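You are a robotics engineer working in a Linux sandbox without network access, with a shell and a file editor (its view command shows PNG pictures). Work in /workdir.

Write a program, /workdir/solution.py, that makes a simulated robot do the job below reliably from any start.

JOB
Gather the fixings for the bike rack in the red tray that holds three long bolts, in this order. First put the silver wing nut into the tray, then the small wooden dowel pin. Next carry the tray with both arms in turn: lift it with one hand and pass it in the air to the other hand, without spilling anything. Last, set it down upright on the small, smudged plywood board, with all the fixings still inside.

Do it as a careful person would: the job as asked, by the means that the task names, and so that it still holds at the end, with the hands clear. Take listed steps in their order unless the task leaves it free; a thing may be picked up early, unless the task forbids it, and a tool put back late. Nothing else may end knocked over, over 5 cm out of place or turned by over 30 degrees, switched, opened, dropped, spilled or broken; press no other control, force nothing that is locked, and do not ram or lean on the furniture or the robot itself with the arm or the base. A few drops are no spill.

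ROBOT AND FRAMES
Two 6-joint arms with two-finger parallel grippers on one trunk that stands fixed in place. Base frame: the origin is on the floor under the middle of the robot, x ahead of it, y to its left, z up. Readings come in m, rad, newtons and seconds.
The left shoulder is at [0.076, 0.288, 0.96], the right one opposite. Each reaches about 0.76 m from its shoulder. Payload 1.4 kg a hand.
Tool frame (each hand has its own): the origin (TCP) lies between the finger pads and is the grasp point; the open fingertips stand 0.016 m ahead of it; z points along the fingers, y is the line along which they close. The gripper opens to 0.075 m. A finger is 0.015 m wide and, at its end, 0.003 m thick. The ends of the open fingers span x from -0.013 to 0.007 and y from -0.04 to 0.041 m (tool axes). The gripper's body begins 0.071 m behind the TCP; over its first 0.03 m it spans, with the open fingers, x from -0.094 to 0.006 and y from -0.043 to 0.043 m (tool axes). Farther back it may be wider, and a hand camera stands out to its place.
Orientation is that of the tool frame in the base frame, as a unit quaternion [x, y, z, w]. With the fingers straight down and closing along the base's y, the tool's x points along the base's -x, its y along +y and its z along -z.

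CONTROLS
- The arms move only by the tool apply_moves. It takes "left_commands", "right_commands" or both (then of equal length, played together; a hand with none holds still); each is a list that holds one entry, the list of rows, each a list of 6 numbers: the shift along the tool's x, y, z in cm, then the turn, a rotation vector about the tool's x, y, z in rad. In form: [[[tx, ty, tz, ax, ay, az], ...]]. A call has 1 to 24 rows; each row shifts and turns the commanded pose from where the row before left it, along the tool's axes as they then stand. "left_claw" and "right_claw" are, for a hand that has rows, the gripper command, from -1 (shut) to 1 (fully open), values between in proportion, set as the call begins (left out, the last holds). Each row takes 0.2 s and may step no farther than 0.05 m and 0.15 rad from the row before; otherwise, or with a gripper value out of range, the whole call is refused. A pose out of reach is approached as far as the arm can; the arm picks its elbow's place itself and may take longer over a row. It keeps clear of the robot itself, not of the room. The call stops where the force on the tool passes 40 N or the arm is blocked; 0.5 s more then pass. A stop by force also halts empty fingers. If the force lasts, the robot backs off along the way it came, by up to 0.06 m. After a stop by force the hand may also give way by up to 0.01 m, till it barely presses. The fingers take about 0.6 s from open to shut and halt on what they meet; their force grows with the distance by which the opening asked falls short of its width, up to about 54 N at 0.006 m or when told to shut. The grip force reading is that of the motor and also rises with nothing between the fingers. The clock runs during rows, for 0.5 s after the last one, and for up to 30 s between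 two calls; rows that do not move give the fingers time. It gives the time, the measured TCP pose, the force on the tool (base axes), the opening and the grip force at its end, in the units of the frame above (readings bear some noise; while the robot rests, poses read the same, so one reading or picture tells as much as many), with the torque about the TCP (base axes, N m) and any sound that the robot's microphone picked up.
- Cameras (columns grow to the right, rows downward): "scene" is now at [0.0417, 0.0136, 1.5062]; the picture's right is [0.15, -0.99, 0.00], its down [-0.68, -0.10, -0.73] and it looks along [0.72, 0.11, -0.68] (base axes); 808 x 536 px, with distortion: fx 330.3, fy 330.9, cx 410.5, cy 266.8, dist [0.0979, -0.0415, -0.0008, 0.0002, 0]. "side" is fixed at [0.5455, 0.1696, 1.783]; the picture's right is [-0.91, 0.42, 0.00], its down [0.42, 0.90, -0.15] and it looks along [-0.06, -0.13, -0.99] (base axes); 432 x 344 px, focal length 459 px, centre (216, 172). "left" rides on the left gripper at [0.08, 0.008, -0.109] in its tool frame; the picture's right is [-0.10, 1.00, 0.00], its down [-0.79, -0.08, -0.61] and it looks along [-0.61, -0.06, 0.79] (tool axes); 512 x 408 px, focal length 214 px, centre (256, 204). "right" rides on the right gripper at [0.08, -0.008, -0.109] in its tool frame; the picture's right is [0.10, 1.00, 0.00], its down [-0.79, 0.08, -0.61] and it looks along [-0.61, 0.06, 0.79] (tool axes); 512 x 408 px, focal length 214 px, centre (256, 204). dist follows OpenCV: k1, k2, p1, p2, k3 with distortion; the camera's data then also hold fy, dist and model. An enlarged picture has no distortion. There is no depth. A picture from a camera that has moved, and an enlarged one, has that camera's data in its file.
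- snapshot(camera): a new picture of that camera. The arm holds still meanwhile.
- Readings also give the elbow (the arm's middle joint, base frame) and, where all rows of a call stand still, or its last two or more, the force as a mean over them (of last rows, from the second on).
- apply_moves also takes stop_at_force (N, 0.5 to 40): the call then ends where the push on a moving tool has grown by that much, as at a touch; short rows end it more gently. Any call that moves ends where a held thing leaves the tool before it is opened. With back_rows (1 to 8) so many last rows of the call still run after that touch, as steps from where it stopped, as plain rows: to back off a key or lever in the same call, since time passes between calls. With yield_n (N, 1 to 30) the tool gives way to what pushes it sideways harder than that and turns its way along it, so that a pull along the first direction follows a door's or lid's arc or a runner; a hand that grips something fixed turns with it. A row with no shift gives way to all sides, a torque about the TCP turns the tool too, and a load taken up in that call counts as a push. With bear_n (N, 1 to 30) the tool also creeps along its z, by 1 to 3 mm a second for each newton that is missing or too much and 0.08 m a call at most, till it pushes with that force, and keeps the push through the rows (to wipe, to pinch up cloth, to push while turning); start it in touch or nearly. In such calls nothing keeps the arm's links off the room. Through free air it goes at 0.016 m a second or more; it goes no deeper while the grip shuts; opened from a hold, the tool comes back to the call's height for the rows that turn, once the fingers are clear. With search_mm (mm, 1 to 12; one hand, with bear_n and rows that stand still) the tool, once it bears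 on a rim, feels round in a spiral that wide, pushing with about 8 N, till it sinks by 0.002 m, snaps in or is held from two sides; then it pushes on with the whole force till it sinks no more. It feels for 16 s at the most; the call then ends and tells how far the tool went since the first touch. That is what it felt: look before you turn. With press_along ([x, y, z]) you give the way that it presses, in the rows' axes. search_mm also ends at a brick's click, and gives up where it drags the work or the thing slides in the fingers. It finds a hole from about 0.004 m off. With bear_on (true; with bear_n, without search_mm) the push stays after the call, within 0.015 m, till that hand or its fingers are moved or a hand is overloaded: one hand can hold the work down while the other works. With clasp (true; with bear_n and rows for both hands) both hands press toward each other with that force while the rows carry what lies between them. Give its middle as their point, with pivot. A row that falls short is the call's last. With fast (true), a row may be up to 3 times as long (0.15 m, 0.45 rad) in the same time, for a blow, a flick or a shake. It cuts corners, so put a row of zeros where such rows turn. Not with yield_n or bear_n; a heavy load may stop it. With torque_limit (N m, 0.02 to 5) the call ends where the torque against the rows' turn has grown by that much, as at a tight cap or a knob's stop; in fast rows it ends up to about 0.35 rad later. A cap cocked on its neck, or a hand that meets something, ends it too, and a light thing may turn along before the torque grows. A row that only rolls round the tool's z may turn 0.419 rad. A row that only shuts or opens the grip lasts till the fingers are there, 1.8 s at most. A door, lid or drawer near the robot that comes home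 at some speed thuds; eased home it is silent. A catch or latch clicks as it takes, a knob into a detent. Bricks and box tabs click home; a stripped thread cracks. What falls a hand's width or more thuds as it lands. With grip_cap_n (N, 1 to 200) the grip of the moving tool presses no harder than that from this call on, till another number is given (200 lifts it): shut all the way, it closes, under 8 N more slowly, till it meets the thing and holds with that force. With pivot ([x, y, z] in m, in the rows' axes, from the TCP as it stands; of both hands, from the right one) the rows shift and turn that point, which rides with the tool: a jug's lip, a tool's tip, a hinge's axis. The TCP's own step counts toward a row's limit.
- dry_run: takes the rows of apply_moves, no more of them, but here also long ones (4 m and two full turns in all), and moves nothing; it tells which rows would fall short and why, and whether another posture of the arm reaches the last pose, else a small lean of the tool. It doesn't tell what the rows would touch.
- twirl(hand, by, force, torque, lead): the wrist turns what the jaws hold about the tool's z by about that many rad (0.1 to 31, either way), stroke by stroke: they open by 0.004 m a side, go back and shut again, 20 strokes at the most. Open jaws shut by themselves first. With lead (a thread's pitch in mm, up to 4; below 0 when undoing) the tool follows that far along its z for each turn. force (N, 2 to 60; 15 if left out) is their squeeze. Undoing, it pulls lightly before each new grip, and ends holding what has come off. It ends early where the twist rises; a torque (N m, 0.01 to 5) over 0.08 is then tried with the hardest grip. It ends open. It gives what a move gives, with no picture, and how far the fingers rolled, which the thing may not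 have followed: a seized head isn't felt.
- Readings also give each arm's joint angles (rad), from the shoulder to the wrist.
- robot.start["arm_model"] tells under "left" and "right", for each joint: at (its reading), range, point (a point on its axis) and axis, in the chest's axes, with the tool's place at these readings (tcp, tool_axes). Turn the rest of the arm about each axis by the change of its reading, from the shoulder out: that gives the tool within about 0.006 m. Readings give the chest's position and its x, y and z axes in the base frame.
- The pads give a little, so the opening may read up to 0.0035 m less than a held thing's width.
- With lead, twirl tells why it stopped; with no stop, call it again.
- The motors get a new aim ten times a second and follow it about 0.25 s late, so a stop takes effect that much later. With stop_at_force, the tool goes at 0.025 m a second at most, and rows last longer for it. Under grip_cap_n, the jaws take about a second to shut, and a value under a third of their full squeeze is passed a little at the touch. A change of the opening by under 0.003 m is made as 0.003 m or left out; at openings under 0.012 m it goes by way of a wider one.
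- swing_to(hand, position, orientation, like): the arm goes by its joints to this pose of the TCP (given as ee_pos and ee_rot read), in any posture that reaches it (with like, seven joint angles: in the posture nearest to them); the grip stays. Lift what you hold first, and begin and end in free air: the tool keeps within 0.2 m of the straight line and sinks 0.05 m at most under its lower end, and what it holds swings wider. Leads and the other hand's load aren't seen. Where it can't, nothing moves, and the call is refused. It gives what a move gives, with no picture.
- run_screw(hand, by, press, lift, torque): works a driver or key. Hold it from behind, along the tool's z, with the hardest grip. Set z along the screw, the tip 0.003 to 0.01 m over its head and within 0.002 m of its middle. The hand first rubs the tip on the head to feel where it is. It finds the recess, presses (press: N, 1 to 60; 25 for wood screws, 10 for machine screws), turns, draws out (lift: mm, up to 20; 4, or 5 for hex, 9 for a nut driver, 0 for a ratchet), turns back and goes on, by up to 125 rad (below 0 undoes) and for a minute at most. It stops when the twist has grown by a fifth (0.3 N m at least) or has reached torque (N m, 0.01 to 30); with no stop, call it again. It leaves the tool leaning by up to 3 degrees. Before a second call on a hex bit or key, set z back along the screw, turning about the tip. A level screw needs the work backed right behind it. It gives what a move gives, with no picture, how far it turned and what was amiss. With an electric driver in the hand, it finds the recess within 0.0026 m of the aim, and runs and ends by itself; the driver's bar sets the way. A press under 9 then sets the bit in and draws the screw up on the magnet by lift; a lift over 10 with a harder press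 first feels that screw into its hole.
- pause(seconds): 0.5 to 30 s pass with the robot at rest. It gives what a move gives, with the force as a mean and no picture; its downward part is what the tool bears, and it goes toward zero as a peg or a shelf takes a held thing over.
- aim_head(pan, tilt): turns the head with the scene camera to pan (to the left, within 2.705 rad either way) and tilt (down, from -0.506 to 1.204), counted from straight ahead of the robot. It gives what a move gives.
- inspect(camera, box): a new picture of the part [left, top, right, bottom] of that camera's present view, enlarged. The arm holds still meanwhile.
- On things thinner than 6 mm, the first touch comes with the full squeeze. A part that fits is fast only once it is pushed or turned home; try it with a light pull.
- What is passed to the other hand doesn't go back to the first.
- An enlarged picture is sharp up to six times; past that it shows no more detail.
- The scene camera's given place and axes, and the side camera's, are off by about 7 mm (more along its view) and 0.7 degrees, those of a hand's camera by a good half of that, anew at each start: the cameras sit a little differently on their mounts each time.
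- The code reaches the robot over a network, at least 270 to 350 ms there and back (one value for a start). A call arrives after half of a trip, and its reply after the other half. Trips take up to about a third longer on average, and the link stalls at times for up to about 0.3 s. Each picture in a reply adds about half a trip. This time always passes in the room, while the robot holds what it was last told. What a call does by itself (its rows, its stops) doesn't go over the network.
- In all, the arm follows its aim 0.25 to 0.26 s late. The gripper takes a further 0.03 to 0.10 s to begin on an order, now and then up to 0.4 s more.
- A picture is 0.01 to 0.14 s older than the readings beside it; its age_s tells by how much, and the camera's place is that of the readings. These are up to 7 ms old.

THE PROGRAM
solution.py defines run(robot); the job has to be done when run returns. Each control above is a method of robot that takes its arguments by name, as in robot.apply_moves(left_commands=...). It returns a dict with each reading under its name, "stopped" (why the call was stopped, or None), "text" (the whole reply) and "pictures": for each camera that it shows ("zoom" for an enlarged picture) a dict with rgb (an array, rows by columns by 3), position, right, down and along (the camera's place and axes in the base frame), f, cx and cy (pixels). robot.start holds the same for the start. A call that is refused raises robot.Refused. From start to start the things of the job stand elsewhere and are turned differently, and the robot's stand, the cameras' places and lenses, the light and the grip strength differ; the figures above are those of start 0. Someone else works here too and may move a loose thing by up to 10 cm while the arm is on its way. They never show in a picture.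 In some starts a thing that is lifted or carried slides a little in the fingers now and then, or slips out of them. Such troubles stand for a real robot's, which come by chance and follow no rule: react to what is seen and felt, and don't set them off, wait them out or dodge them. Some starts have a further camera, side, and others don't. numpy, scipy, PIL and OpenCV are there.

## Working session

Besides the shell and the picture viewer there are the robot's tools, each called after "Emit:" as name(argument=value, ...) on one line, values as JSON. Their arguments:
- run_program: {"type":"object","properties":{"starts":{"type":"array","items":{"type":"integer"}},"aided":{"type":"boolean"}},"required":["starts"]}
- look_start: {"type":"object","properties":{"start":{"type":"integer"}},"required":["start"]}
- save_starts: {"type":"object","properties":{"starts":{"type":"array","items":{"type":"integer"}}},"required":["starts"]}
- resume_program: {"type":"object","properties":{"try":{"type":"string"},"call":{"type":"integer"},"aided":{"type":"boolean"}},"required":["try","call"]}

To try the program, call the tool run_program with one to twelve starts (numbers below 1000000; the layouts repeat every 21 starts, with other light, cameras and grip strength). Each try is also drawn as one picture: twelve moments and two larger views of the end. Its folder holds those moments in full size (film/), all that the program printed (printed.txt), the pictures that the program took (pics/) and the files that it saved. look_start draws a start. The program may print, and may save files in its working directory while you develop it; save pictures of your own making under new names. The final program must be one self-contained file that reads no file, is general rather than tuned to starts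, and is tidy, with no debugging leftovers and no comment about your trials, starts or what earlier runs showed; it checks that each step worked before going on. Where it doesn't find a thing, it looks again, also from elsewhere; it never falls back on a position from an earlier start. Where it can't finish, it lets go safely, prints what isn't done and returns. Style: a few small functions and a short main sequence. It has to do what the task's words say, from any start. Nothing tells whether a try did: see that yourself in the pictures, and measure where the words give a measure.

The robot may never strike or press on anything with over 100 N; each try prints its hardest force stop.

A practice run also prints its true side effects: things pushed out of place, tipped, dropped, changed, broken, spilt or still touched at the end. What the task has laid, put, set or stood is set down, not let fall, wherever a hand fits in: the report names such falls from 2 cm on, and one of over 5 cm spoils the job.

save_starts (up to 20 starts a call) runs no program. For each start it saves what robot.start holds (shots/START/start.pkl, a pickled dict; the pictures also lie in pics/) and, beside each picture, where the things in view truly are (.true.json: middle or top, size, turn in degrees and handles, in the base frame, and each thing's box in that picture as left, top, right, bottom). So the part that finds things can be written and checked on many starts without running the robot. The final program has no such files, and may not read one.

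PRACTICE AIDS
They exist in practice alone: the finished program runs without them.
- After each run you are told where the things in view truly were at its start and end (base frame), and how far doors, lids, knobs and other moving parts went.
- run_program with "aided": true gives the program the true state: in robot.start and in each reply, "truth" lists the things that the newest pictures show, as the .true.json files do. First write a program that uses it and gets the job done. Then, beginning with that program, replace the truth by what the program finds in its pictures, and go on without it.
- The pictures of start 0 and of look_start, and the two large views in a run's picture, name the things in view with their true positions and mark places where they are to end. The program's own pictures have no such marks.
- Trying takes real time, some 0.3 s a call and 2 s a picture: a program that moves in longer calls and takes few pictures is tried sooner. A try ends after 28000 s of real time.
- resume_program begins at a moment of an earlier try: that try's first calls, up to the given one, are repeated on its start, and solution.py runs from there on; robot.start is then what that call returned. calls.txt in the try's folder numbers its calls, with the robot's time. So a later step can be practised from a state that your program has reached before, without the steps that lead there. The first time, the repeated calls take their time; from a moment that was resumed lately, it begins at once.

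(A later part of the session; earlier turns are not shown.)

Emit:
run_program(starts=[43,42,38,23,49,50,51,52], aided=true)

```text
start 43: the program ran to its end; ended at 445 s after 345 calls; force stops 0; side effects: none; picture: runs/018_start43/film.png
truly, at the start (base frame, m): wing nut middle [0.535, -0.02, 0.772], turned 59.0 degrees; bolt tray middle [0.56, 0.191, 0.782], turned 67.0 degrees; dowel pin middle [0.423, 0.243, 0.767], turned 57.0 degrees; rough plywood blank middle [0.594, -0.179, 0.771], turned -136.0 degrees; long bolt middle [0.535, 0.204, 0.773], turned 67.0 degrees; long bolt middle [0.559, 0.189, 0.773], turned -113.0 degrees; long bolt middle [0.587, 0.182, 0.773], turned 67.0 degrees
truly, at the end (base frame, m): wing nut middle [0.58, -0.182, 0.793], turned -74.0 degrees; bolt tray middle [0.604, -0.183, 0.8], turned 42.0 degrees; dowel pin middle [0.635, -0.177, 0.794], turned -26.0 degrees; rough plywood blank middle [0.594, -0.179, 0.771], turned -136.0 degrees; plywood strip middle [0.665, 0.583, 0.784], turned -90.0 degrees; plywood strip middle [0.665, 0.584, 0.769], turned -90.0 degrees
truly, parts that move: bench cupboard door turns from 0 (shut) to 105 (open) degrees: 0 at the start, 0 to 0 on the way, 0 at the end; top bench drawer slides from 0 (shut) to 400 (open) mm: 0 at the start, 0 to 0 on the way, 0 at the end
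Done.

start 42: the program ran to its end; ended at 345 s after 268 calls; force stops 0; side effects: none; picture: runs/018_start42/film.png
truly, at the start (base frame, m): wing nut middle [0.604, 0.082, 0.772], turned 129.0 degrees; bolt tray middle [0.587, 0.252, 0.782], turned -117.0 degrees; dowel pin middle [0.549, 0.029, 0.767], turned 102.0 degrees; rough plywood blank middle [0.628, -0.113, 0.771], turned -136.0 degrees; long bolt middle [0.561, 0.262, 0.773], turned -117.0 degrees; long bolt middle [0.588, 0.254, 0.773], turned 63.0 degrees; long bolt middle [0.611, 0.237, 0.773], turned -117.0 degrees
truly, at the end (base frame, m): wing nut middle [0.614, -0.111, 0.789], turned -130.0 degrees; bolt tray middle [0.636, -0.114, 0.8], turned -137.0 degrees; dowel pin middle [0.642, -0.118, 0.798], turned 144.0 degrees; rough plywood blank middle [0.628, -0.113, 0.771], turned -136.0 degrees
truly, parts that move: bench cupboard door turns from 0 (shut) to 105 (open) degrees: 0 at the start, 0 to 0 on the way, 0 at the end
Done.

start 38: the program ran to its end; ended at 340 s after 274 calls; force stops 0; side effects: none; picture: runs/018_start38/film.png
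truly, at the start (base frame, m): wing nut middle [0.517, 0.092, 0.772], turned -70.0 degrees; bolt tray middle [0.664, 0.182, 0.782], turned -96.0 degrees; dowel pin middle [0.511, 0.21, 0.767], turned 1.0 degrees; rough plywood blank middle [0.658, -0.207, 0.771], turned 43.0 degrees; long bolt middle [0.636, 0.182, 0.773], turned -96.0 degrees; long bolt middle [0.664, 0.184, 0.773], turned 84.0 degrees
truly, at the end (base frame, m): wing nut middle [0.683, -0.191, 0.793], turned -52.0 degrees; bolt tray middle [0.674, -0.214, 0.8], turned -139.0 degrees; dowel pin middle [0.67, -0.211, 0.795], turned -46.0 degrees; rough plywood blank middle [0.658, -0.207, 0.771], turned 43.0 degrees
truly, parts that move: bench cupboard door turns from 0 (shut) to 105 (open) degrees: 0 at the start, 0 to 0 on the way, 0 at the end
Done.

start 23: the program ran to its end; ended at 397 s after 303 calls; force stops 0; side effects: none; picture: runs/018_start23/film.png
truly, at the start (base frame, m): wing nut middle [0.567, 0.032, 0.772], turned 12.0 degrees; bolt tray middle [0.674, 0.163, 0.782], turned -97.0 degrees; dowel pin middle [0.55, 0.241, 0.767], turned 32.0 degrees; rough plywood blank middle [0.543, -0.076, 0.771], turned -3.0 degrees; long bolt middle [0.646, 0.164, 0.773], turned -97.0 degrees; long bolt middle [0.674, 0.165, 0.773], turned 83.0 degrees; long bolt middle [0.702, 0.157, 0.773], turned -97.0 degrees
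truly, at the end (base frame, m): wing nut middle [0.622, -0.052, 0.794], turned -74.0 degrees; bolt tray middle [0.607, -0.075, 0.8], turned -163.0 degrees; dowel pin middle [0.611, -0.079, 0.796], turned -77.0 degrees; rough plywood blank middle [0.543, -0.076, 0.771], turned -3.0 degrees
truly, parts that move: top bench drawer slides from 0 (shut) to 400 (open) mm: 0 at the start, 0 to 0 on the way, 0 at the end; bench cupboard door turns from 0 (shut) to 105 (open) degrees: 0 at the start, 0 to 0 on the way, 0 at the end
Done.

start 49: the program ran to its end; ended at 409 s after 302 calls; force stops 0; side effects: none; picture: runs/018_start49/film.png
truly, at the start (base frame, m): wing nut middle [0.397, 0.062, 0.772], turned -67.0 degrees; bolt tray middle [0.548, 0.168, 0.782], turned -26.0 degrees; dowel pin middle [0.401, 0.177, 0.767], turned -32.0 degrees; rough plywood blank middle [0.494, -0.114, 0.771], turned 148.0 degrees; long bolt middle [0.538, 0.142, 0.773], turned -26.0 degrees; long bolt middle [0.546, 0.169, 0.773], turned 154.0 degrees; long bolt middle [0.563, 0.192, 0.773], turned -26.0 degrees; pencil middle [0.68, 0.15, 0.766], turned -78.0 degrees
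truly, at the end (base frame, m): wing nut middle [0.496, -0.087, 0.793], turned -69.0 degrees; bolt tray middle [0.504, -0.117, 0.8], turned -34.0 degrees; dowel pin middle [0.475, -0.112, 0.789], turned -35.0 degrees; rough plywood blank middle [0.494, -0.114, 0.771], turned 148.0 degrees
truly, parts that move: bench cupboard door turns from 0 (shut) to 105 (open) degrees: 0 at the start, 0 to 0 on the way, 0 at the end; top bench drawer slides from 0 (shut) to 400 (open) mm: 0 at the start, 0 to 0 on the way, 0 at the end
Setback: the wing nut is no longer where it was
Done.

start 50: the program ran to its end; ended at 444 s after 342 calls; force stops 0; side effects: none; picture: runs/018_start50/film.png
truly, at the start (base frame, m): wing nut middle [0.464, 0.092, 0.772], turned 157.0 degrees; bolt tray middle [0.483, 0.217, 0.782], turned 177.0 degrees; dowel pin middle [0.553, 0.048, 0.767], turned 121.0 degrees; rough plywood blank middle [0.557, -0.278, 0.771], turned 47.0 degrees; long bolt middle [0.485, 0.217, 0.773], turned -3.0 degrees; long bolt middle [0.479, 0.189, 0.773], turned 177.0 degrees; long bolt middle [0.482, 0.245, 0.773], turned 177.0 degrees; pencil middle [0.68, 0.1, 0.766], turned -78.0 degrees
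truly, at the end (base frame, m): wing nut middle [0.601, -0.284, 0.793], turned -16.0 degrees; bolt tray middle [0.565, -0.286, 0.8], turned 49.0 degrees; dowel pin middle [0.567, -0.256, 0.789], turned 49.0 degrees; rough plywood blank middle [0.557, -0.278, 0.771], turned 47.0 degrees; long bolt middle [0.548, -0.264, 0.791], turned 49.0 degrees; long bolt middle [0.564, -0.286, 0.791], turned -129.0 degrees; long bolt middle [0.597, -0.307, 0.791], turned 41.0 degrees
truly, parts that move: bench cupboard door turns from 0 (shut) to 105 (open) degrees: 0 at the start, 0 to 0 on the way, 0 at the end; top bench drawer slides from 0 (shut) to 400 (open) mm: 0 at the start, 0 to 0 on the way, 0 at the end
Setback: the dowel pin is no longer where it was
Done.

start 51: the program ran to its end; ended at 632 s after 449 calls; force stops 0; side effects: wing nut on the floor; bolt on the floor; bolt bin was dropped, not set down; picture: runs/018_start51/film.png
truly, at the start (base frame, m): wing nut middle [0.549, 0.133, 0.772], turned 110.0 degrees; bolt tray middle [0.66, 0.236, 0.782], turned 176.0 degrees; dowel pin middle [0.49, 0.228, 0.767], turned -67.0 degrees; rough plywood blank middle [0.63, -0.046, 0.771], turned -110.0 degrees; long bolt middle [0.662, 0.236, 0.773], turned -4.0 degrees; long bolt middle [0.656, 0.208, 0.773], turned 176.0 degrees; long bolt middle [0.66, 0.264, 0.773], turned 176.0 degrees
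truly, at the end (base frame, m): bolt tray middle [0.401, 0.181, 0.02], turned 74.0 degrees; dowel pin middle [0.406, 0.164, 0.009], turned 56.0 degrees; rough plywood blank middle [0.63, -0.046, 0.771], turned -110.0 degrees
truly, parts that move: bench cupboard door turns from 0 (shut) to 105 (open) degrees: 0 at the start, 0 to 0 on the way, 0 at the end; top bench drawer slides from 0 (shut) to 400 (open) mm: 0 at the start, 0 to 0 on the way, 0 at the end
Setback: the red tray slipped out of the left hand
Setback: the board is out of reach
Setback: the red tray is nowhere to be seen
Setback: the red tray is nowhere to be seen
Setback: the red tray is nowhere to be seen
Not done: tray passed over and set on the board

start 52: the program ran to its end; ended at 357 s after 276 calls; force stops 0; side effects: none; picture: runs/018_start52/film.png
truly, at the start (base frame, m): wing nut middle [0.46, -0.036, 0.772], turned -16.0 degrees; bolt tray middle [0.562, 0.147, 0.782], turned 0.0 degrees; dowel pin middle [0.439, 0.25, 0.767], turned 74.0 degrees; rough plywood blank middle [0.574, -0.201, 0.771], turned -51.0 degrees; long bolt middle [0.565, 0.175, 0.773], turned 0.0 degrees; long bolt middle [0.56, 0.147, 0.773], turned 180.0 degrees; long bolt middle [0.564, 0.119, 0.773], turned 0.0 degrees; pencil middle [0.68, 0.15, 0.766], turned -78.0 degrees
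truly, at the end (base frame, m): wing nut middle [0.595, -0.195, 0.793], turned -44.0 degrees; bolt tray middle [0.581, -0.202, 0.8], turned -52.0 degrees; dowel pin middle [0.564, -0.192, 0.789], turned -54.0 degrees; rough plywood blank middle [0.574, -0.201, 0.771], turned -51.0 degrees
truly, parts that move: bench cupboard door turns from 0 (shut) to 105 (open) degrees: 0 at the start, 0 to 0 on the way, 0 at the end
Done.
```

```bash
cd /workdir; cat src/1_head.py src/2_vision.py
```

```text
"""Put the wing nut and the dowel pin into the red tray, hand the tray over in the air, set it on the board.

The head camera finds things on the bench. Each hand then looks for itself, since its readings are some
millimetres and degrees off, and goes down in small steps till it arrives or feels a touch.
"""
from dataclasses import dataclass

import cv2
import numpy as np
from scipy.optimize import least_squares
from scipy.spatial.transform import Rotation

UP = np.array([0.0, 0.0, 1.0])
BENCH = 0.762                       # height of the bench top
BOARD_TOP = BENCH + 0.018
WORK_MIDDLE, WORK_HALF = np.array([0.56, 0.0, BENCH]), np.array([0.23, 0.49])
HOVER = 0.09                        # a hand looks and travels this far over its goal
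CARRY = 0.06                        # the tray travels this far over the bench and the board
OPEN, AJAR = 0.075, 0.032           # finger openings
TOUCH = 6.0                         # upward force that is more than the joints' friction explains
TRIES = 5


class Setback(Exception):
    """A step did not work."""


def require(condition, complaint):
    if not condition:
        raise Setback(complaint)


# ---------------------------------------------------------------- geometry

def unit(v):
    return v / np.linalg.norm(v, axis=-1, keepdims=True)


def dot(a, b):
    return np.sum(a * b, axis=-1)


def wrap(angle, period=2 * np.pi):
    return (angle + period / 2) % period - period / 2


def grid(*axes):
    """All combinations of the given values, one flat array per axis."""
    return [a.ravel() for a in np.meshgrid(*axes, indexing="ij")]


def points(x, y, z):
    return np.stack(np.broadcast_arrays(x, y, z), -1).astype(float)


def mirrored(quarter):
    """The points with their mirror images in x and y."""
    return np.unique(np.vstack([np.multiply(quarter, [x, y, 1]) for x in (1, -1) for y in (1, -1)]), axis=0)


def rectangle(length, width, z, count):
    along = (np.arange(count) + 0.5) / count / 2
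    return mirrored(np.r_[points(length * along, width / 2, z), points(length / 2, width * along, z)])


def rounded(length, width, z, radius):
    arc = np.linspace(0, np.pi / 2, 4)
    return mirrored(points(length / 2 - radius * (1 - np.cos(arc)), width / 2 - radius * (1 - np.sin(arc)), z))


def turn(vector):
    vector = np.asarray(vector, float)
    return Rotation.from_rotvec(vector.reshape(-1, 3)).as_matrix().reshape(vector.shape + (3,))


def frame(position=(0, 0, 0), axes=np.eye(3)):
    position, axes = np.asarray(position, float), np.asarray(axes, float)
    pose = np.zeros(np.broadcast_shapes(position.shape[:-1], axes.shape[:-2]) + (4, 4))
    pose[..., :3, :3], pose[..., :3, 3], pose[..., 3, 3] = axes, position, 1
    return pose


def level(position, yaw):
    return frame(position, turn(np.multiply.outer(yaw, UP)))


def carry(pose, local):
    return local @ np.swapaxes(pose[..., :3, :3], -1, -2) + pose[..., None, :3, 3]


def yaw_of(pose):
    return np.arctan2(pose[1, 0], pose[0, 0])


def tilt_of(pose):
    return np.arccos(min(pose[2, 2], 1.0))


def apart(a, b):
    """Level distance between two poses."""
    return np.linalg.norm((a - b)[:2, 3])


def hand_axes(yaw, lean=0.0, roll=0.0):
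    """Fingers down with the camera behind, heading along yaw; leaned forward, then rolled about the heading."""
    yaw, lean, roll = np.broadcast_arrays(*(np.asarray(a, float)[..., None] for a in (yaw, lean, roll)))
    return turn(yaw * UP) @ turn(roll * [1, 0, 0]) @ turn(lean * [0, -1, 0]) @ np.diag([-1.0, 1.0, -1.0])


def backed(hand, height):
    """The hand's pose drawn up by height, in the plane between its fingers."""
    way = UP - hand[..., 2:3, 1] * hand[..., :3, 1]
    return frame(height * way / way[..., 2:]) @ hand


# ---------------------------------------------------------------- seeing

@dataclass(eq=False)
class Kind:
    """How a kind of thing looks."""
    name: str
    size: tuple         # length, width, height
    tone: tuple         # weights of log R, G and B under which it stands out from what is round it
    contrast: float     # by how much it does
    step: float         # grid on which to search for it
    on: np.ndarray      # points on it
    off: np.ndarray     # points beside it


def finger_outline(margin):
    """Points round a fingertip as its own camera sees it, margin (mm) outside its edge."""
    back = np.array([2.0, 5.0, 10.0])
    return np.r_[points([-1.5, -3, -5, -8], -1.5 - margin, 0), points(margin, [-0.7, 0, 0.7], 0),
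                 points(-back, 1.2 + 0.8 * back + margin * (0.8 + 0.22 * back), 0)] / 1000


TRAY = Kind("red tray", (0.166, 0.116, 0.04), (1, -1, 0), 0.5, 0.008,
            rectangle(0.145, 0.095, 0.033, 3), rectangle(0.2, 0.15, 0.025, 3))
BOARD = Kind("plywood board", (0.14, 0.09, 0.018), (-1, 1.3, 0), 0.18, 0.005,
             np.r_[rectangle(0.136, 0.086, 0.018, 2), rectangle(0.126, 0.076, 0.018, 3)],
             np.r_[rectangle(0.144, 0.094, 0.018, 2), rectangle(0.154, 0.104, 0.018, 3)])
NUT = Kind("wing nut", (0.038, 0.012, 0.019), (-1, 0, 0.9), 0.15, 0.002,
           mirrored(points([4.6, 2, 0, 9, 13, 16, 17.5], [2, 4.6, 5, 0, 0, 0, 0], [10, 10, 9.5, 13, 16, 17.5, 18])) / 1000,
           mirrored(points([0, 11, 18, 24, 28], [12, 9, 7, 0, 4], [8, 12, 16, 18, 18])) / 1000)
DOWEL = Kind("dowel pin", (0.04, 0.01, 0.01), (0, 1.5, -0.5), 0.3, 0.002,
             mirrored(points([0, 6, 12, 17], [0, 2, 0, 2], 7)) / 1000,
             mirrored(points([0, 14, 24, 28], [8, 8, 2, 0], 6)) / 1000)
FINGER = Kind("fingertip", (0.015, 0.003, 0.016), (-1, 0, 0), 0.6, 0.0006,
              np.r_[finger_outline(-0.4), finger_outline(-1)], np.r_[finger_outline(0.4), finger_outline(1.2)])
FINGER_TIP = np.array([0.006, 0.0388, 0.0145])      # of the open hand, in the tool frame
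TRAY_HULL = np.r_[rounded(0.1665, 0.1165, 0.0395, 0.011), rounded(0.1665, 0.1165, 0.0375, 0.011),
                  rounded(0.1485, 0.0985, 0.0005, 0.0075)]
HUE = (-1, 1, 0)                                    # tone that tells the bench from most other things
HALF_TURN = np.arange(0, np.pi, np.pi / 15)


class View:
    """A picture and where it was taken from; correction moves the camera."""

    def __init__(self, picture, correction=np.eye(4)):
        axes = Rotation.from_matrix(np.array([picture["right"], picture["down"], picture["along"]]).T)
        self.picture, self.correction = picture, correction
        self.pose = correction @ frame(picture["position"], axes.as_matrix())
        f, cx, cy = picture["f"], picture["cx"] - 0.5, picture["cy"] - 0.5
        self.matrix = np.array([[f, 0, cx], [0, f, cy], [0, 0, 1]]) @ np.linalg.inv(self.pose)[:3]
        self.log = np.log(cv2.GaussianBlur(picture["rgb"].astype(np.float32), (0, 0), 0.8) + 4)

    def moved(self, correction):
        return View(self.picture, correction @ self.correction)

    def pixel(self, spots):
        seen = spots @ self.matrix[:, :3].T + self.matrix[:, 3]
        return seen[..., :2] / np.maximum(seen[..., 2:], 1e-3)

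    def tone(self, weights):
        return self.log @ np.float32(weights)

    def from_above(self, image, middle, half, step):
        """The image on a level grid round middle; x runs down the rows, y along them."""
        count = np.round(np.broadcast_to(half, 2) / step).astype(int)
        x, y, z = middle - np.r_[count * step, 0]
        warp = self.matrix @ np.array([[0, step, x], [step, 0, y], [0, 0, z], [0, 0, 1]])
        return cv2.warpPerspective(image, warp, (2 * count[::-1] + 1).tolist(), borderMode=cv2.BORDER_REPLICATE,
                                   flags=cv2.INTER_LINEAR | cv2.WARP_INVERSE_MAP)


def grown(mask, by):
    return cv2.dilate(np.float32(mask), np.ones((2 * by + 1, 2 * by + 1)))


def match(view, kind, middle, half, step, yaws):
    """How well the kind's pattern fits the picture (1 at best), for each yaw and each place of a level grid."""
    image, scores = view.tone(kind.tone) / kind.contrast, []
    for pose in level(middle, yaws):
        on, off = (np.array([view.from_above(image, spot, half, step) for spot in carry(pose, spots)])
                   for spots in (kind.on, kind.off))
        ground = np.sort(off, 0)[len(off) // 2]
        stray = np.clip(np.maximum(off - ground - 0.15, (ground - off) / 3 - 0.3), 0, 1)
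        scores.append(np.clip(on - ground, -1, 1).mean(0) - 1.5 * stray.mean(0))
    return np.array(scores)


def search(view, kind, middle, half, allowed=1.0, yaws=HALF_TURN):
    """Score and pose of the best match on the level of middle, within half of it: first coarsely, then finely."""
    step = kind.step
    for softness in (1e-9, 0.02):
        scores = match(view, kind, middle, half, step, yaws) * allowed
        weights = np.exp((scores.ravel() - scores.max()) / softness)
        if softness < 1e-6:
            weights = np.arange(scores.size) == scores.argmax()
        x, y = (step * (np.arange(count) - count // 2) for count in scores.shape[1:])
        yaw, x, y = np.average(grid(yaws, x, y), 1, weights)
        middle, yaws = middle + [x, y, 0], yaw + (yaws - yaws.mean()) / 7
        half, step, allowed = 2.5 * step, step / 4, 1.0
    return scores.max(), level(middle, yaw)


def nut_parts():
    """Corners of the wing nut's convex parts: a tapered hub and two oval wings that rise outward."""
    circle = np.exp(2j * np.pi * np.arange(16) / 16)
    oval = (9.5 * circle.real + 3j * circle.imag) * np.exp(0.65j) + 10.8 + 13.2j
    hub = [points(radius * circle.real, radius * circle.imag, z) for radius, z in ((6.3, 0), (5.5, 10))]
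    wings = [[points(end * oval.real, y, oval.imag) for y in (-1, 1)] for end in (1, -1)]
    return [np.vstack(part) / 1000 for part in (hub, *wings)]


def silhouette(view, parts, pose, middle, step):
    """A thing made of convex parts as it would show in view.from_above round middle."""
    size, camera = 64, view.pose[:3, 3] - middle
    shape = np.zeros((2 * size + 1, 2 * size + 1), np.uint8)
    for part in parts:
        rays = carry(pose, part) - view.pose[:3, 3]
        corners = (camera - rays * camera[2] / rays[:, 2:])[:, 1::-1] / step + size
        cv2.fillConvexPoly(shape, cv2.convexHull(np.int32(16 * corners)), 255, cv2.LINE_AA, 4)
    return np.float32(shape) / 255


def best_cover(evidence, shapes, step, pull=0.0):
    """Which of the shapes covers most evidence, and at what shift; pull is the cost of a shift by one step."""
    covers = np.array([cv2.matchTemplate(np.float32(evidence), shape, cv2.TM_CCORR) for shape in shapes])
    index, x, y = grid(range(len(shapes)), *(np.arange(count) - count // 2 for count in covers.shape[1:]))
    best = np.argmax(covers.ravel() - pull * np.hypot(x, y))
    return index[best], step * points(x[best], y[best], 0)


def fit_nut(view, rough):
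    """The pose near rough at which the wing nut's silhouette fits best; this holds in a slanting view too."""
    step, middle, yaws = 0.0005, rough[:3, 3] + 0.01 * UP, np.radians(np.arange(0, 180, 3))
    grey = view.from_above(view.tone(NUT.tone), middle, 0.052, step)
    grey -= np.median(grey)
    evidence = np.clip(grey / (0.3 * np.percentile(grey[64:-64, 64:-64], 95)) - 1, -1, 1)
    shapes = [silhouette(view, nut_parts(), pose, middle, step) for pose in level(rough[:3, 3], yaws)]
    rimmed = [shape - (grown(shape, 8) - grown(shape, 4)) / 2 for shape in shapes]
    best, shift = best_cover(evidence, rimmed, step)
    return level(rough[:3, 3] + shift, yaws[best])


def board_shift(before, now, board, bench_hue):
    """How far the board has moved between two views from one place; the tray and the robot may hide most of it."""
    step, middle = 0.002, board[:3, 3] + 0.01 * UP
    was, hue = (view.from_above(view.tone(HUE), middle, 0.24, step) - bench_hue for view in (before, now))
    was_yellow, yellow = (view.from_above(view.tone((0, 1, -1)), middle, 0.24, step) for view in (before, now))
    hidden = grown((hue < -0.2) | (yellow < np.median(was_yellow[np.abs(was) < 0.07]) - 0.27), 4)
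    evidence = (1 - hidden) * (np.float32((np.abs(was) < 0.07) & (hue > was + 0.08)) - (hue < 0.04))
    corners = mirrored(points(BOARD.size[0] / 2, BOARD.size[1] / 2, [0, BOARD.size[2]]))
    return best_cover(evidence, [silhouette(now, [corners], board, middle, step)], step, pull=5)[1]


def tray_mask(view):
    """1 on red, -1 off it, and not a number where the robot's dark grey hides things."""
    redness = view.tone(TRAY.tone)
    red = np.clip((redness - np.clip(np.percentile(redness, 30), 0.15, 0.5) - 0.42) / 0.3, -1, 1)
    red[(view.tone((1, 0, -1)) < 0.7) & (view.log[..., 0] < np.percentile(view.log[..., 0], 70) - 0.5)] = np.nan
    return red


def tray_outline(view, pose):
    """Points of the tray, about evenly spaced, that form its outline in this view."""
    corners = TRAY_HULL[cv2.convexHull(np.float32(view.pixel(carry(pose, TRAY_HULL))), returnPoints=False)[:, 0]]
    return np.vstack([np.linspace(a, b, int(np.linalg.norm(b - a) / 0.004) + 1, endpoint=False)
                      for a, b in zip(corners, np.roll(corners, -1, 0))])


def fit_tray(view, pose, pivot, shift, tilt):
    """Move the tray's pose till its outline lies on the red region's edge; give the share that fits and the pose.

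    The pose is thought to be off by about shift, and by about tilt round pivot. One that fits already is kept.
    """
    def moved(x):
        return frame(pivot + x[:3] * shift, turn(x[3:] * tilt)) @ frame(-pivot) @ pose

    def edges(x, reach):
        spots = tray_outline(view, moved(x))
        outline = view.pixel(carry(moved(x), spots))
        outward = unit(np.roll(outline, -1, 0) - outline)[:, ::-1] * [1, -1]
        across = outline[:, None] + np.linspace(-reach, reach, 41)[:, None] * outward[:, None]
        offset = reach * cv2.remap(red, np.float32(across), None, cv2.INTER_LINEAR, borderValue=np.nan).mean(1)
        return spots, outline + offset[:, None] * outward, outward, np.abs(offset)

    def misfit(x, reach, spots, edge, outward):
        return np.r_[np.arcsinh(dot(view.pixel(carry(moved(x), spots)) - edge, outward) * 4 / reach), x / 2]

    red, x = tray_mask(view), np.zeros(6)
    millimetre = 0.001 * view.picture["f"] / np.linalg.norm((view.pose - pose)[:3, 3])
    for reach in millimetre * np.array([30, 30, 20, 14, 10, 7, 5, 4, 4]):
        *found, offset = edges(x, reach)
        seen = offset < max(0.8 * reach, 8 * millimetre)
        x = least_squares(misfit, x, args=(reach, *(column[seen] for column in found))).x
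    before, after = (np.mean(edges(part * x, 4 * millimetre)[-1] < 1.5 * millimetre) for part in (0, 1))
    return (after, moved(x)) if after > before + 0.08 else (before, pose)
```

```bash
cd /workdir; cat src/3_chain.py src/4_arm.py src/5_cell.py
```

```text
# ---------------------------------------------------------------- moving

def angle_about(axis, a, b):
    return np.arctan2(dot(axis, np.cross(a, b)), dot(a, b) - dot(a, axis) * dot(b, axis))


class Reach:
    """Closed-form inverse kinematics of one arm, from the robot's model of it."""

    def __init__(self, model, chest):
        joints = [0, 1, 3, 4, 5, 6]
        self.rest, self.limits = np.array(model["at"])[joints], np.array(model["range"])[joints]
        self.points, self.axes = np.array(model["point"])[joints] + chest, unit(np.array(model["axis"])[joints])
        self.tool = frame(np.add(model["tcp"], chest), Rotation.from_matrix(np.array(model["tool_axes"]).T).as_matrix())
        self.wrist = self.points[5] + self.axes[5] * dot(self.points[4] - self.points[5], self.axes[5])
        self.base = self.points[0]

    def room(self, pose):
        """How far tool poses are from a joint's limit (rad) or from full stretch (eighths of a metre)."""
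        moved = pose @ np.linalg.inv(self.tool)
        axes = moved[..., :3, :3]
        wrist = axes @ self.wrist + moved[..., :3, 3] - self.base
        ahead = np.cross(self.axes[1], UP)
        q1 = angle_about(self.axes[0], ahead, wrist)
        first = turn(q1[..., None] * self.axes[0])
        pitch_axis, roll_axis = first @ self.axes[1], axes @ self.axes[5]
        side = np.sign(dot(np.cross(self.axes[1], self.axes[5]), self.axes[4]))
        yaw_axis = side * unit(np.cross(pitch_axis, roll_axis))
        pitch = angle_about(pitch_axis, first @ self.axes[4], yaw_axis)
        q5 = angle_about(yaw_axis, turn(pitch[..., None] * pitch_axis) @ first @ self.axes[5], roll_axis)
        q6 = angle_about(roll_axis, yaw_axis, axes @ self.axes[4])
        shoulder, elbow, fourth, centre = (complex(dot(p - self.base, ahead), p[2] - self.base[2])
                                           for p in (*self.points[1:4], self.wrist))
        goal = np.hypot(wrist[..., 0], wrist[..., 1]) + 1j * wrist[..., 2]
        goal = goal - (centre - fourth) * np.exp(-1j * pitch) - shoulder
        upper, fore = elbow - shoulder, fourth - elbow
        bend = np.arccos(np.clip((abs(goal) ** 2 - abs(upper) ** 2 - abs(fore) ** 2) / (2 * abs(upper * fore)), -1, 1))
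        q2 = np.angle(upper * (abs(upper) + abs(fore) * np.exp(-1j * bend)) / goal)
        q3 = bend + np.angle(fore / upper)
        joints = wrap(self.rest + np.stack([q1, q2, q3, pitch - q2 - q3, q5, q6], -1))
        room = np.minimum(joints - self.limits[:, 0], self.limits[:, 1] - joints).min(-1)
        return np.minimum(room, 8 * (abs(upper) + abs(fore) - abs(goal)))

    def arc(self, start, goal, shares):
        """Poses at these shares of the way from start to goal, swinging round the shoulder."""
        ends = []
        for pose in (start, goal):
            x, y, z = pose[:3, 3] - self.base
            bearing = np.arctan2(y, x)
            angles = Rotation.from_matrix(turn(-bearing * UP) @ pose[:3, :3] @ hand_axes(0)).as_euler("YXZ")
            ends.append([bearing, np.hypot(x, y), z, *angles])
        bearing, radius, z, *angles = (ends[0] + np.outer(shares, np.subtract(ends[1], ends[0]))).T
        axes = Rotation.from_euler("YXZ", np.transpose(angles)).as_matrix() @ hand_axes(0)
        return level(self.base, bearing) @ frame(points(radius, 0, z), axes)


def rows_between(poses):
    steps = np.linalg.inv(poses[:-1]) @ poses[1:]
    return np.c_[100 * steps[:, :3, 3], Rotation.from_matrix(steps[:, :3, :3]).as_rotvec()]


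class Arm:
    """One arm. Its poses are the readings, corrected by what its camera and its touches have shown."""

    def __init__(self, robot, readings, name, side):
        self.robot, self.name, self.side = robot, name, side
        self.readings = readings                            # the latest ones, shared by both arms
        self.reach = Reach(robot.start["arm_model"][name], np.array(robot.start["chest position"]))
        self.shift, self.twist = np.zeros(3), np.eye(3)     # from the reading to the true pose
        self.mount = None       # how far the camera sits from its given place
        self.load = None        # the kind of thing held
        self.hold = None        # the hand's pose in the frame of that thing
        self.refuge = None      # the hand's pose for putting that thing down if need be

    @property
    def reading(self):
        return frame(self.readings[self.name + "_ee_pos"], Rotation.from_quat(self.readings[self.name + "_ee_rot"]).as_matrix())

    @property
    def pose(self):
        return frame(self.reading[:3, 3] + self.shift, self.twist @ self.reading[:3, :3])

    @property
    def load_pose(self):
        return self.pose @ np.linalg.inv(self.hold)

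    @property
    def opening(self):
        return self.readings[self.name + "_opening"]

    def as_read(self, pose):
        return frame(pose[..., :3, 3] - self.shift, self.twist.T @ pose[..., :3, :3])

    def room(self, poses):
        return self.reach.room(self.as_read(poses))

    def send(self, rows, **options):
        self.readings.update(self.robot.apply_moves(**{self.name + "_commands": [rows.tolist()]}, **options))
        if self.load and self.opening < 0.0008:
            lost, self.load = self.load, None
            raise Setback(f"the {lost.name} slipped out of the {self.name} hand")
        require(not self.readings["stopped"], f"the {self.name} arm stopped: {self.readings['stopped']}")

    def grip(self, opening, squeeze=200):
        self.load = None
        self.send(np.zeros((1, 6)), grip_cap_n=squeeze, **{self.name + "_claw": min(2 * opening / OPEN - 1, 1.0)})

    def step(self, goal):
        """One smooth move from the measured pose toward goal; the joints' friction may leave it short."""
        ends = self.reading, self.as_read(goal)
        rows = rows_between(self.reach.arc(*ends, np.linspace(0, 1, 11)))
        effort = max(np.linalg.norm(rows[:, :3], axis=1).max() / 4.5, np.linalg.norm(rows[:, 3:], axis=1).max() / 0.14)
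        time = np.linspace(0, 1, int(effort * (30 if self.load is TRAY else 16)) + 2)
        rows = rows_between(self.reach.arc(*ends, time ** 2 * (3 - 2 * time)))
        for part in np.array_split(rows, (len(rows) + 23) // 24):
            self.send(part)

    def move(self, goal):
        """Go to goal through free air; with the tray in stages, so that it keeps its height."""
        if self.load is TRAY:
            stages = int(apart(self.pose, goal) / 0.04) + 1
            for pose in self.reach.arc(self.pose, goal, np.arange(stages + 1) / stages)[1:-1]:
                self.step(pose)
        for _ in range(3):
            self.step(goal)
            error = np.linalg.norm((self.pose - goal)[:3, 3])
            require(error < 0.065, f"the {self.name} arm is held up")
            if error < 0.006:
                break

    def creep(self, goal, height):
        """Go up or down in small steps to that height over goal, or down till a touch; gives the height reached."""
        now = self.pose[2, 3] - goal[2, 3]
        way = np.sign(height - now)
        for _ in range(50):
            if way * (height - now) < 0.002:
                return now
            self.step(backed(goal, now + np.clip(height - now, -0.006, 0.006)))
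            now = self.pose[2, 3] - goal[2, 3]
            if way < 0 and self.readings[self.name + "_ft_force"][2] > TOUCH:
                self.step(frame(0.008 * UP) @ self.pose)
                return now
        raise Setback(f"the {self.name} arm is held up")

    def rise(self, height, gently=0.0):
        """Draw the hand up to that height, or as far as it reaches; the first part gently."""
        start = self.pose
        lifts = [lift for lift in np.arange(0, height - start[2, 3], 0.005) if self.room(backed(start, lift)) > 0.02]
        if len(lifts) > 2:
            self.creep(start, min(gently, lifts[-1]))
            if lifts[-1] > gently:
                self.move(backed(start, lifts[-1]))

    def park(self):
        """Go up and aside, out of the head camera's view of the bench."""
        aside = frame([0.3, 0.52 * self.side, 1.0], hand_axes(0.6 * self.side, 0.3))
        if apart(self.pose, aside) > 0.05:
            self.rise(BENCH + HOVER)
            self.move(aside)

    def look(self):
        self.readings.update(self.robot.snapshot(camera=self.name))
        return View(self.readings["pictures"][self.name], self.pose @ frame(self.mount) @ np.linalg.inv(self.reading))

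    def find_mount(self):
        """Work out from the open fingertips where the camera sits; if they don't show well, try elsewhere."""
        self.grip(OPEN)
        for x, y in ((0.34, 0.3), (0.42, 0.22), (0.42, 0.34), (0.46, 0.14), (None, None)):
            picture = self.robot.inspect(camera=self.name, box=[156, 90, 356, 250])["pictures"]["zoom"]
            view, flip = View(picture, np.linalg.inv(self.reading)), np.diag([1, -1, 1, 1])
            (score, one), (other_score, other) = (search(v, FINGER, FINGER_TIP, 0.012, yaws=np.zeros(1))
                                                  for v in (view, view.moved(flip)))
            one, other, camera = one[:3, 3], (flip @ other)[:3, 3], view.pose[:3, 3]
            if min(score, other_score) > 0.7 and abs(one[0] - other[0]) < 0.0015:
                scale = 2 * FINGER_TIP[1] / (one[1] - other[1])
                self.mount = FINGER_TIP * [1, 0, 1] + scale * (camera - (one + other) / 2) - camera
                return
            require(x, f"the {self.name} camera doesn't show its fingertips")
            self.move(frame([x, y * self.side, 0.95], hand_axes(0, 0.2)))

    def correct(self, true):
        """Take this as the hand's true pose."""
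        shift, twist = (true - self.reading)[:3, 3], true[:3, :3] @ self.reading[:3, :3].T
        require(np.linalg.norm(shift) < 0.05 and Rotation.from_matrix(twist).magnitude() < 0.22,
                "the tray isn't where it was")
        self.shift, self.twist = shift, twist

    def see_tray(self, guess, shift, tilt):
        """The hand's pose in the tray's frame as its camera shows it; guess is off by about shift and tilt."""
        view = self.look().moved(np.linalg.inv(self.pose))
        share, seen = fit_tray(view, np.linalg.inv(guess), np.zeros(3), shift, tilt)
        require(share > 0.25, f"the {self.name} camera doesn't show the tray where it was")
        return np.linalg.inv(seen)

    def align(self, tray):
        """Correct the readings by how the hand's camera sees the tray, whose pose is known."""
        self.correct(tray @ self.see_tray(np.linalg.inv(tray) @ self.pose, 0.015, 0.07))


class Cell:
    """The robot and what it knows of the bench."""

    def __init__(self, robot):
        self.robot = robot
        readings = dict(robot.start)
        self.arms = [Arm(robot, readings, "left", 1), Arm(robot, readings, "right", -1)]
        self.place = {}         # pose of each thing, at the middle of its underside
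        self.eyes = {}          # whole view of each fixed camera
        self.depth_fix = None   # how the head camera is off along its view
        self.overview = self.bench_hue = self.bare = self.contents = None
        self.before = {}        # the tray's contents before each fixing went in
        self.receiver = None    # the arm to which the tray has been passed

    def zoom(self, middle, half, camera="scene"):
        if camera not in self.eyes:
            self.eyes[camera] = View(self.robot.snapshot(camera=camera)["pictures"][camera])
        corners = self.eyes[camera].pixel(middle + mirrored([[*np.broadcast_to(half, 2), 0]]))
        corners = np.clip(corners, 0, self.eyes[camera].log.shape[1::-1])
        box = np.r_[corners.min(0), corners.max(0)].astype(int).tolist()
        view = View(self.robot.inspect(camera=camera, box=box)["pictures"]["zoom"])
        return view.moved(self.depth_fix) if camera == "scene" and self.depth_fix is not None else view

    def survey(self):
        """With the arms aside, see where the bench is bare, where the tray stands and what is in it."""
        for arm in self.arms:
            arm.park()
        self.overview = self.zoom(WORK_MIDDLE, WORK_HALF + 0.03)
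        hue = self.overview.tone(HUE)
        self.bench_hue = np.percentile(self.overview.from_above(hue, WORK_MIDDLE, WORK_HALF / 2, 0.004), 45)
        self.bare = cv2.blur(np.float32(np.abs(hue - self.bench_hue) < 0.07), (45, 45))
        rough = self.find(TRAY)
        view = self.zoom(rough[:3, 3] + 0.02 * UP, 0.13)
        share, tray = fit_tray(view, rough, rough[:3, 3], 0.02, np.array([0.02, 0.02, 0.1]))
        require(share > 0.5, "the tray doesn't show as standing upright")
        self.contents = tray_contents(view, tray)
        if self.depth_fix is None:
            self.depth_fix = frame(view.pose[:3, 2] * (BENCH - tray[2, 3]) / view.pose[2, 2])
            self.overview, tray = self.overview.moved(self.depth_fix), self.depth_fix @ tray
        base = BOARD_TOP if self.receiver and apart(tray, self.place[BOARD]) < 0.07 else BENCH
        ray = (tray - view.pose)[:3, 3]
        self.place[TRAY] = level(tray[:3, 3] + ray * (base - tray[2, 3]) / ray[2], yaw_of(tray))

    def looks(self, kind):
        """Ever more thorough rounds of looking, each a list of views with the middle and half size of their zones."""
        def zones(rows, columns):
            half = WORK_HALF / [rows, columns]
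            x, y = grid(np.arange(1 - rows, rows, 2), np.arange(1 - columns, columns, 2))
            return [(middle, half + 0.005) for middle in WORK_MIDDLE + points(x * half[0], y * half[1], 0)]

        def zoomed(rows, columns, camera="scene"):
            return [(self.zoom(middle, half + kind.size[0] / 2, camera), middle, half) for middle, half in zones(rows, columns)]

        def from_hand(middle, half):
            arm = self.arms[int(middle[1] < 0)]
            self.arms[int(middle[1] >= 0)].park()
            arm.move(frame([min(middle[0] - 0.05, 0.47), middle[1], 0.93], hand_axes(0, 0.15)))
            return arm.look(), middle, half

        yield zoomed(1, 2) if kind in (NUT, DOWEL) else [(self.overview, WORK_MIDDLE, WORK_HALF)]
        yield zoomed(2, 4)
        if "side" in self.robot.start["pictures"]:
            yield zoomed(1, 2, "side")
        views = [from_hand(*zone) for zone in zones(2, 4)]
        for arm in self.arms:
            arm.park()
        yield views

    def spot(self, kind, views, least=0.68):
        """Note the best match in a round of looking if it is good enough; tells whether it is."""
        found = []
        for view, middle, half in views:
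            on_bench = self.overview.from_above(self.bare, middle, half, kind.step) > 0.4
            found.append(search(view, kind, middle, half, on_bench if kind in (NUT, DOWEL) else 1.0))
        score, pose = max(found, key=lambda entry: entry[0])
        if score > least:
            self.place[kind] = pose
        return score > least

    def find(self, kind):
        require(any(self.spot(kind, views) for views in self.looks(kind)), f"the {kind.name} is nowhere to be seen")
        return self.place[kind]

    def glance(self, kind, least=0.68):
        """One look for a thing that may be hidden or gone; tells whether it was seen."""
        return self.spot(kind, next(self.looks(kind)), least)

    def sight(self, arm, kind, within):
        """Locate a fixing anew with the hand's camera; gives the line of sight to it, scaled to rise by one."""
        view = arm.look()
        score, pose = search(view, kind, self.place[kind][:3, 3], within)
        require(score > 0.6, f"the {kind.name} is no longer where it was")
        self.place[kind] = fit_nut(view, pose) if kind is NUT else pose
        line = (view.pose - self.place[kind])[:3, 3] - kind.size[2] / 2 * UP
        return line / line[2]

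    def board_has_moved(self):
        """Look whether the board is still in its place, and note the new one if it isn't."""
        board = self.place[BOARD]
        shift = board_shift(self.overview, self.zoom(board[:3, 3], 0.2), board, self.bench_hue)
        if np.linalg.norm(shift) > 0.01:
            self.place[BOARD] = frame(shift) @ board
        return self.place[BOARD] is not board

    def track(self, arm, guess, tilt, least):
        """Correct the arm by where the head camera sees the held tray, if at least that share of its outline shows."""
        view = self.zoom(guess[:3, 3] + 0.02 * UP, 0.14)
        share, tray = fit_tray(view, guess, arm.pose[:3, 3], np.array([0.006, 0.006, 0.0003]), np.array(tilt))
        if share > least:
            arm.correct(tray @ arm.hold)
        self.place[TRAY] = arm.load_pose
        return self.place[TRAY]

    def watch(self, arm):
        """See how the carried tray sits in the hand, and where it is."""
        arm.hold = arm.see_tray(arm.hold, 0.003, np.array([0.1, 0.008, 0.1]))
        return self.track(arm, arm.load_pose, 0.02, 0.6)

    def see_landed(self, arm):
        """See where the tray is, now that it is known to stand level on the board."""
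        guess = level([*arm.load_pose[:2, 3], BOARD_TOP], yaw_of(arm.load_pose))
        return self.track(arm, guess, [0.001, 0.001, 0.03], 0.3)


def tray_contents(view, tray):
    """Map of what isn't red on the tray's floor, in square millimetres."""
    red = np.nan_to_num(tray_mask(view), nan=-1)
    middle = carry(tray, np.array([0.012 * UP]))[0]
    local = view.moved(np.linalg.inv(level(middle, wrap(yaw_of(tray), np.pi))))
    return np.uint8(local.from_above(red, np.zeros(3), (0.066, 0.041), 0.001) < 0)
```

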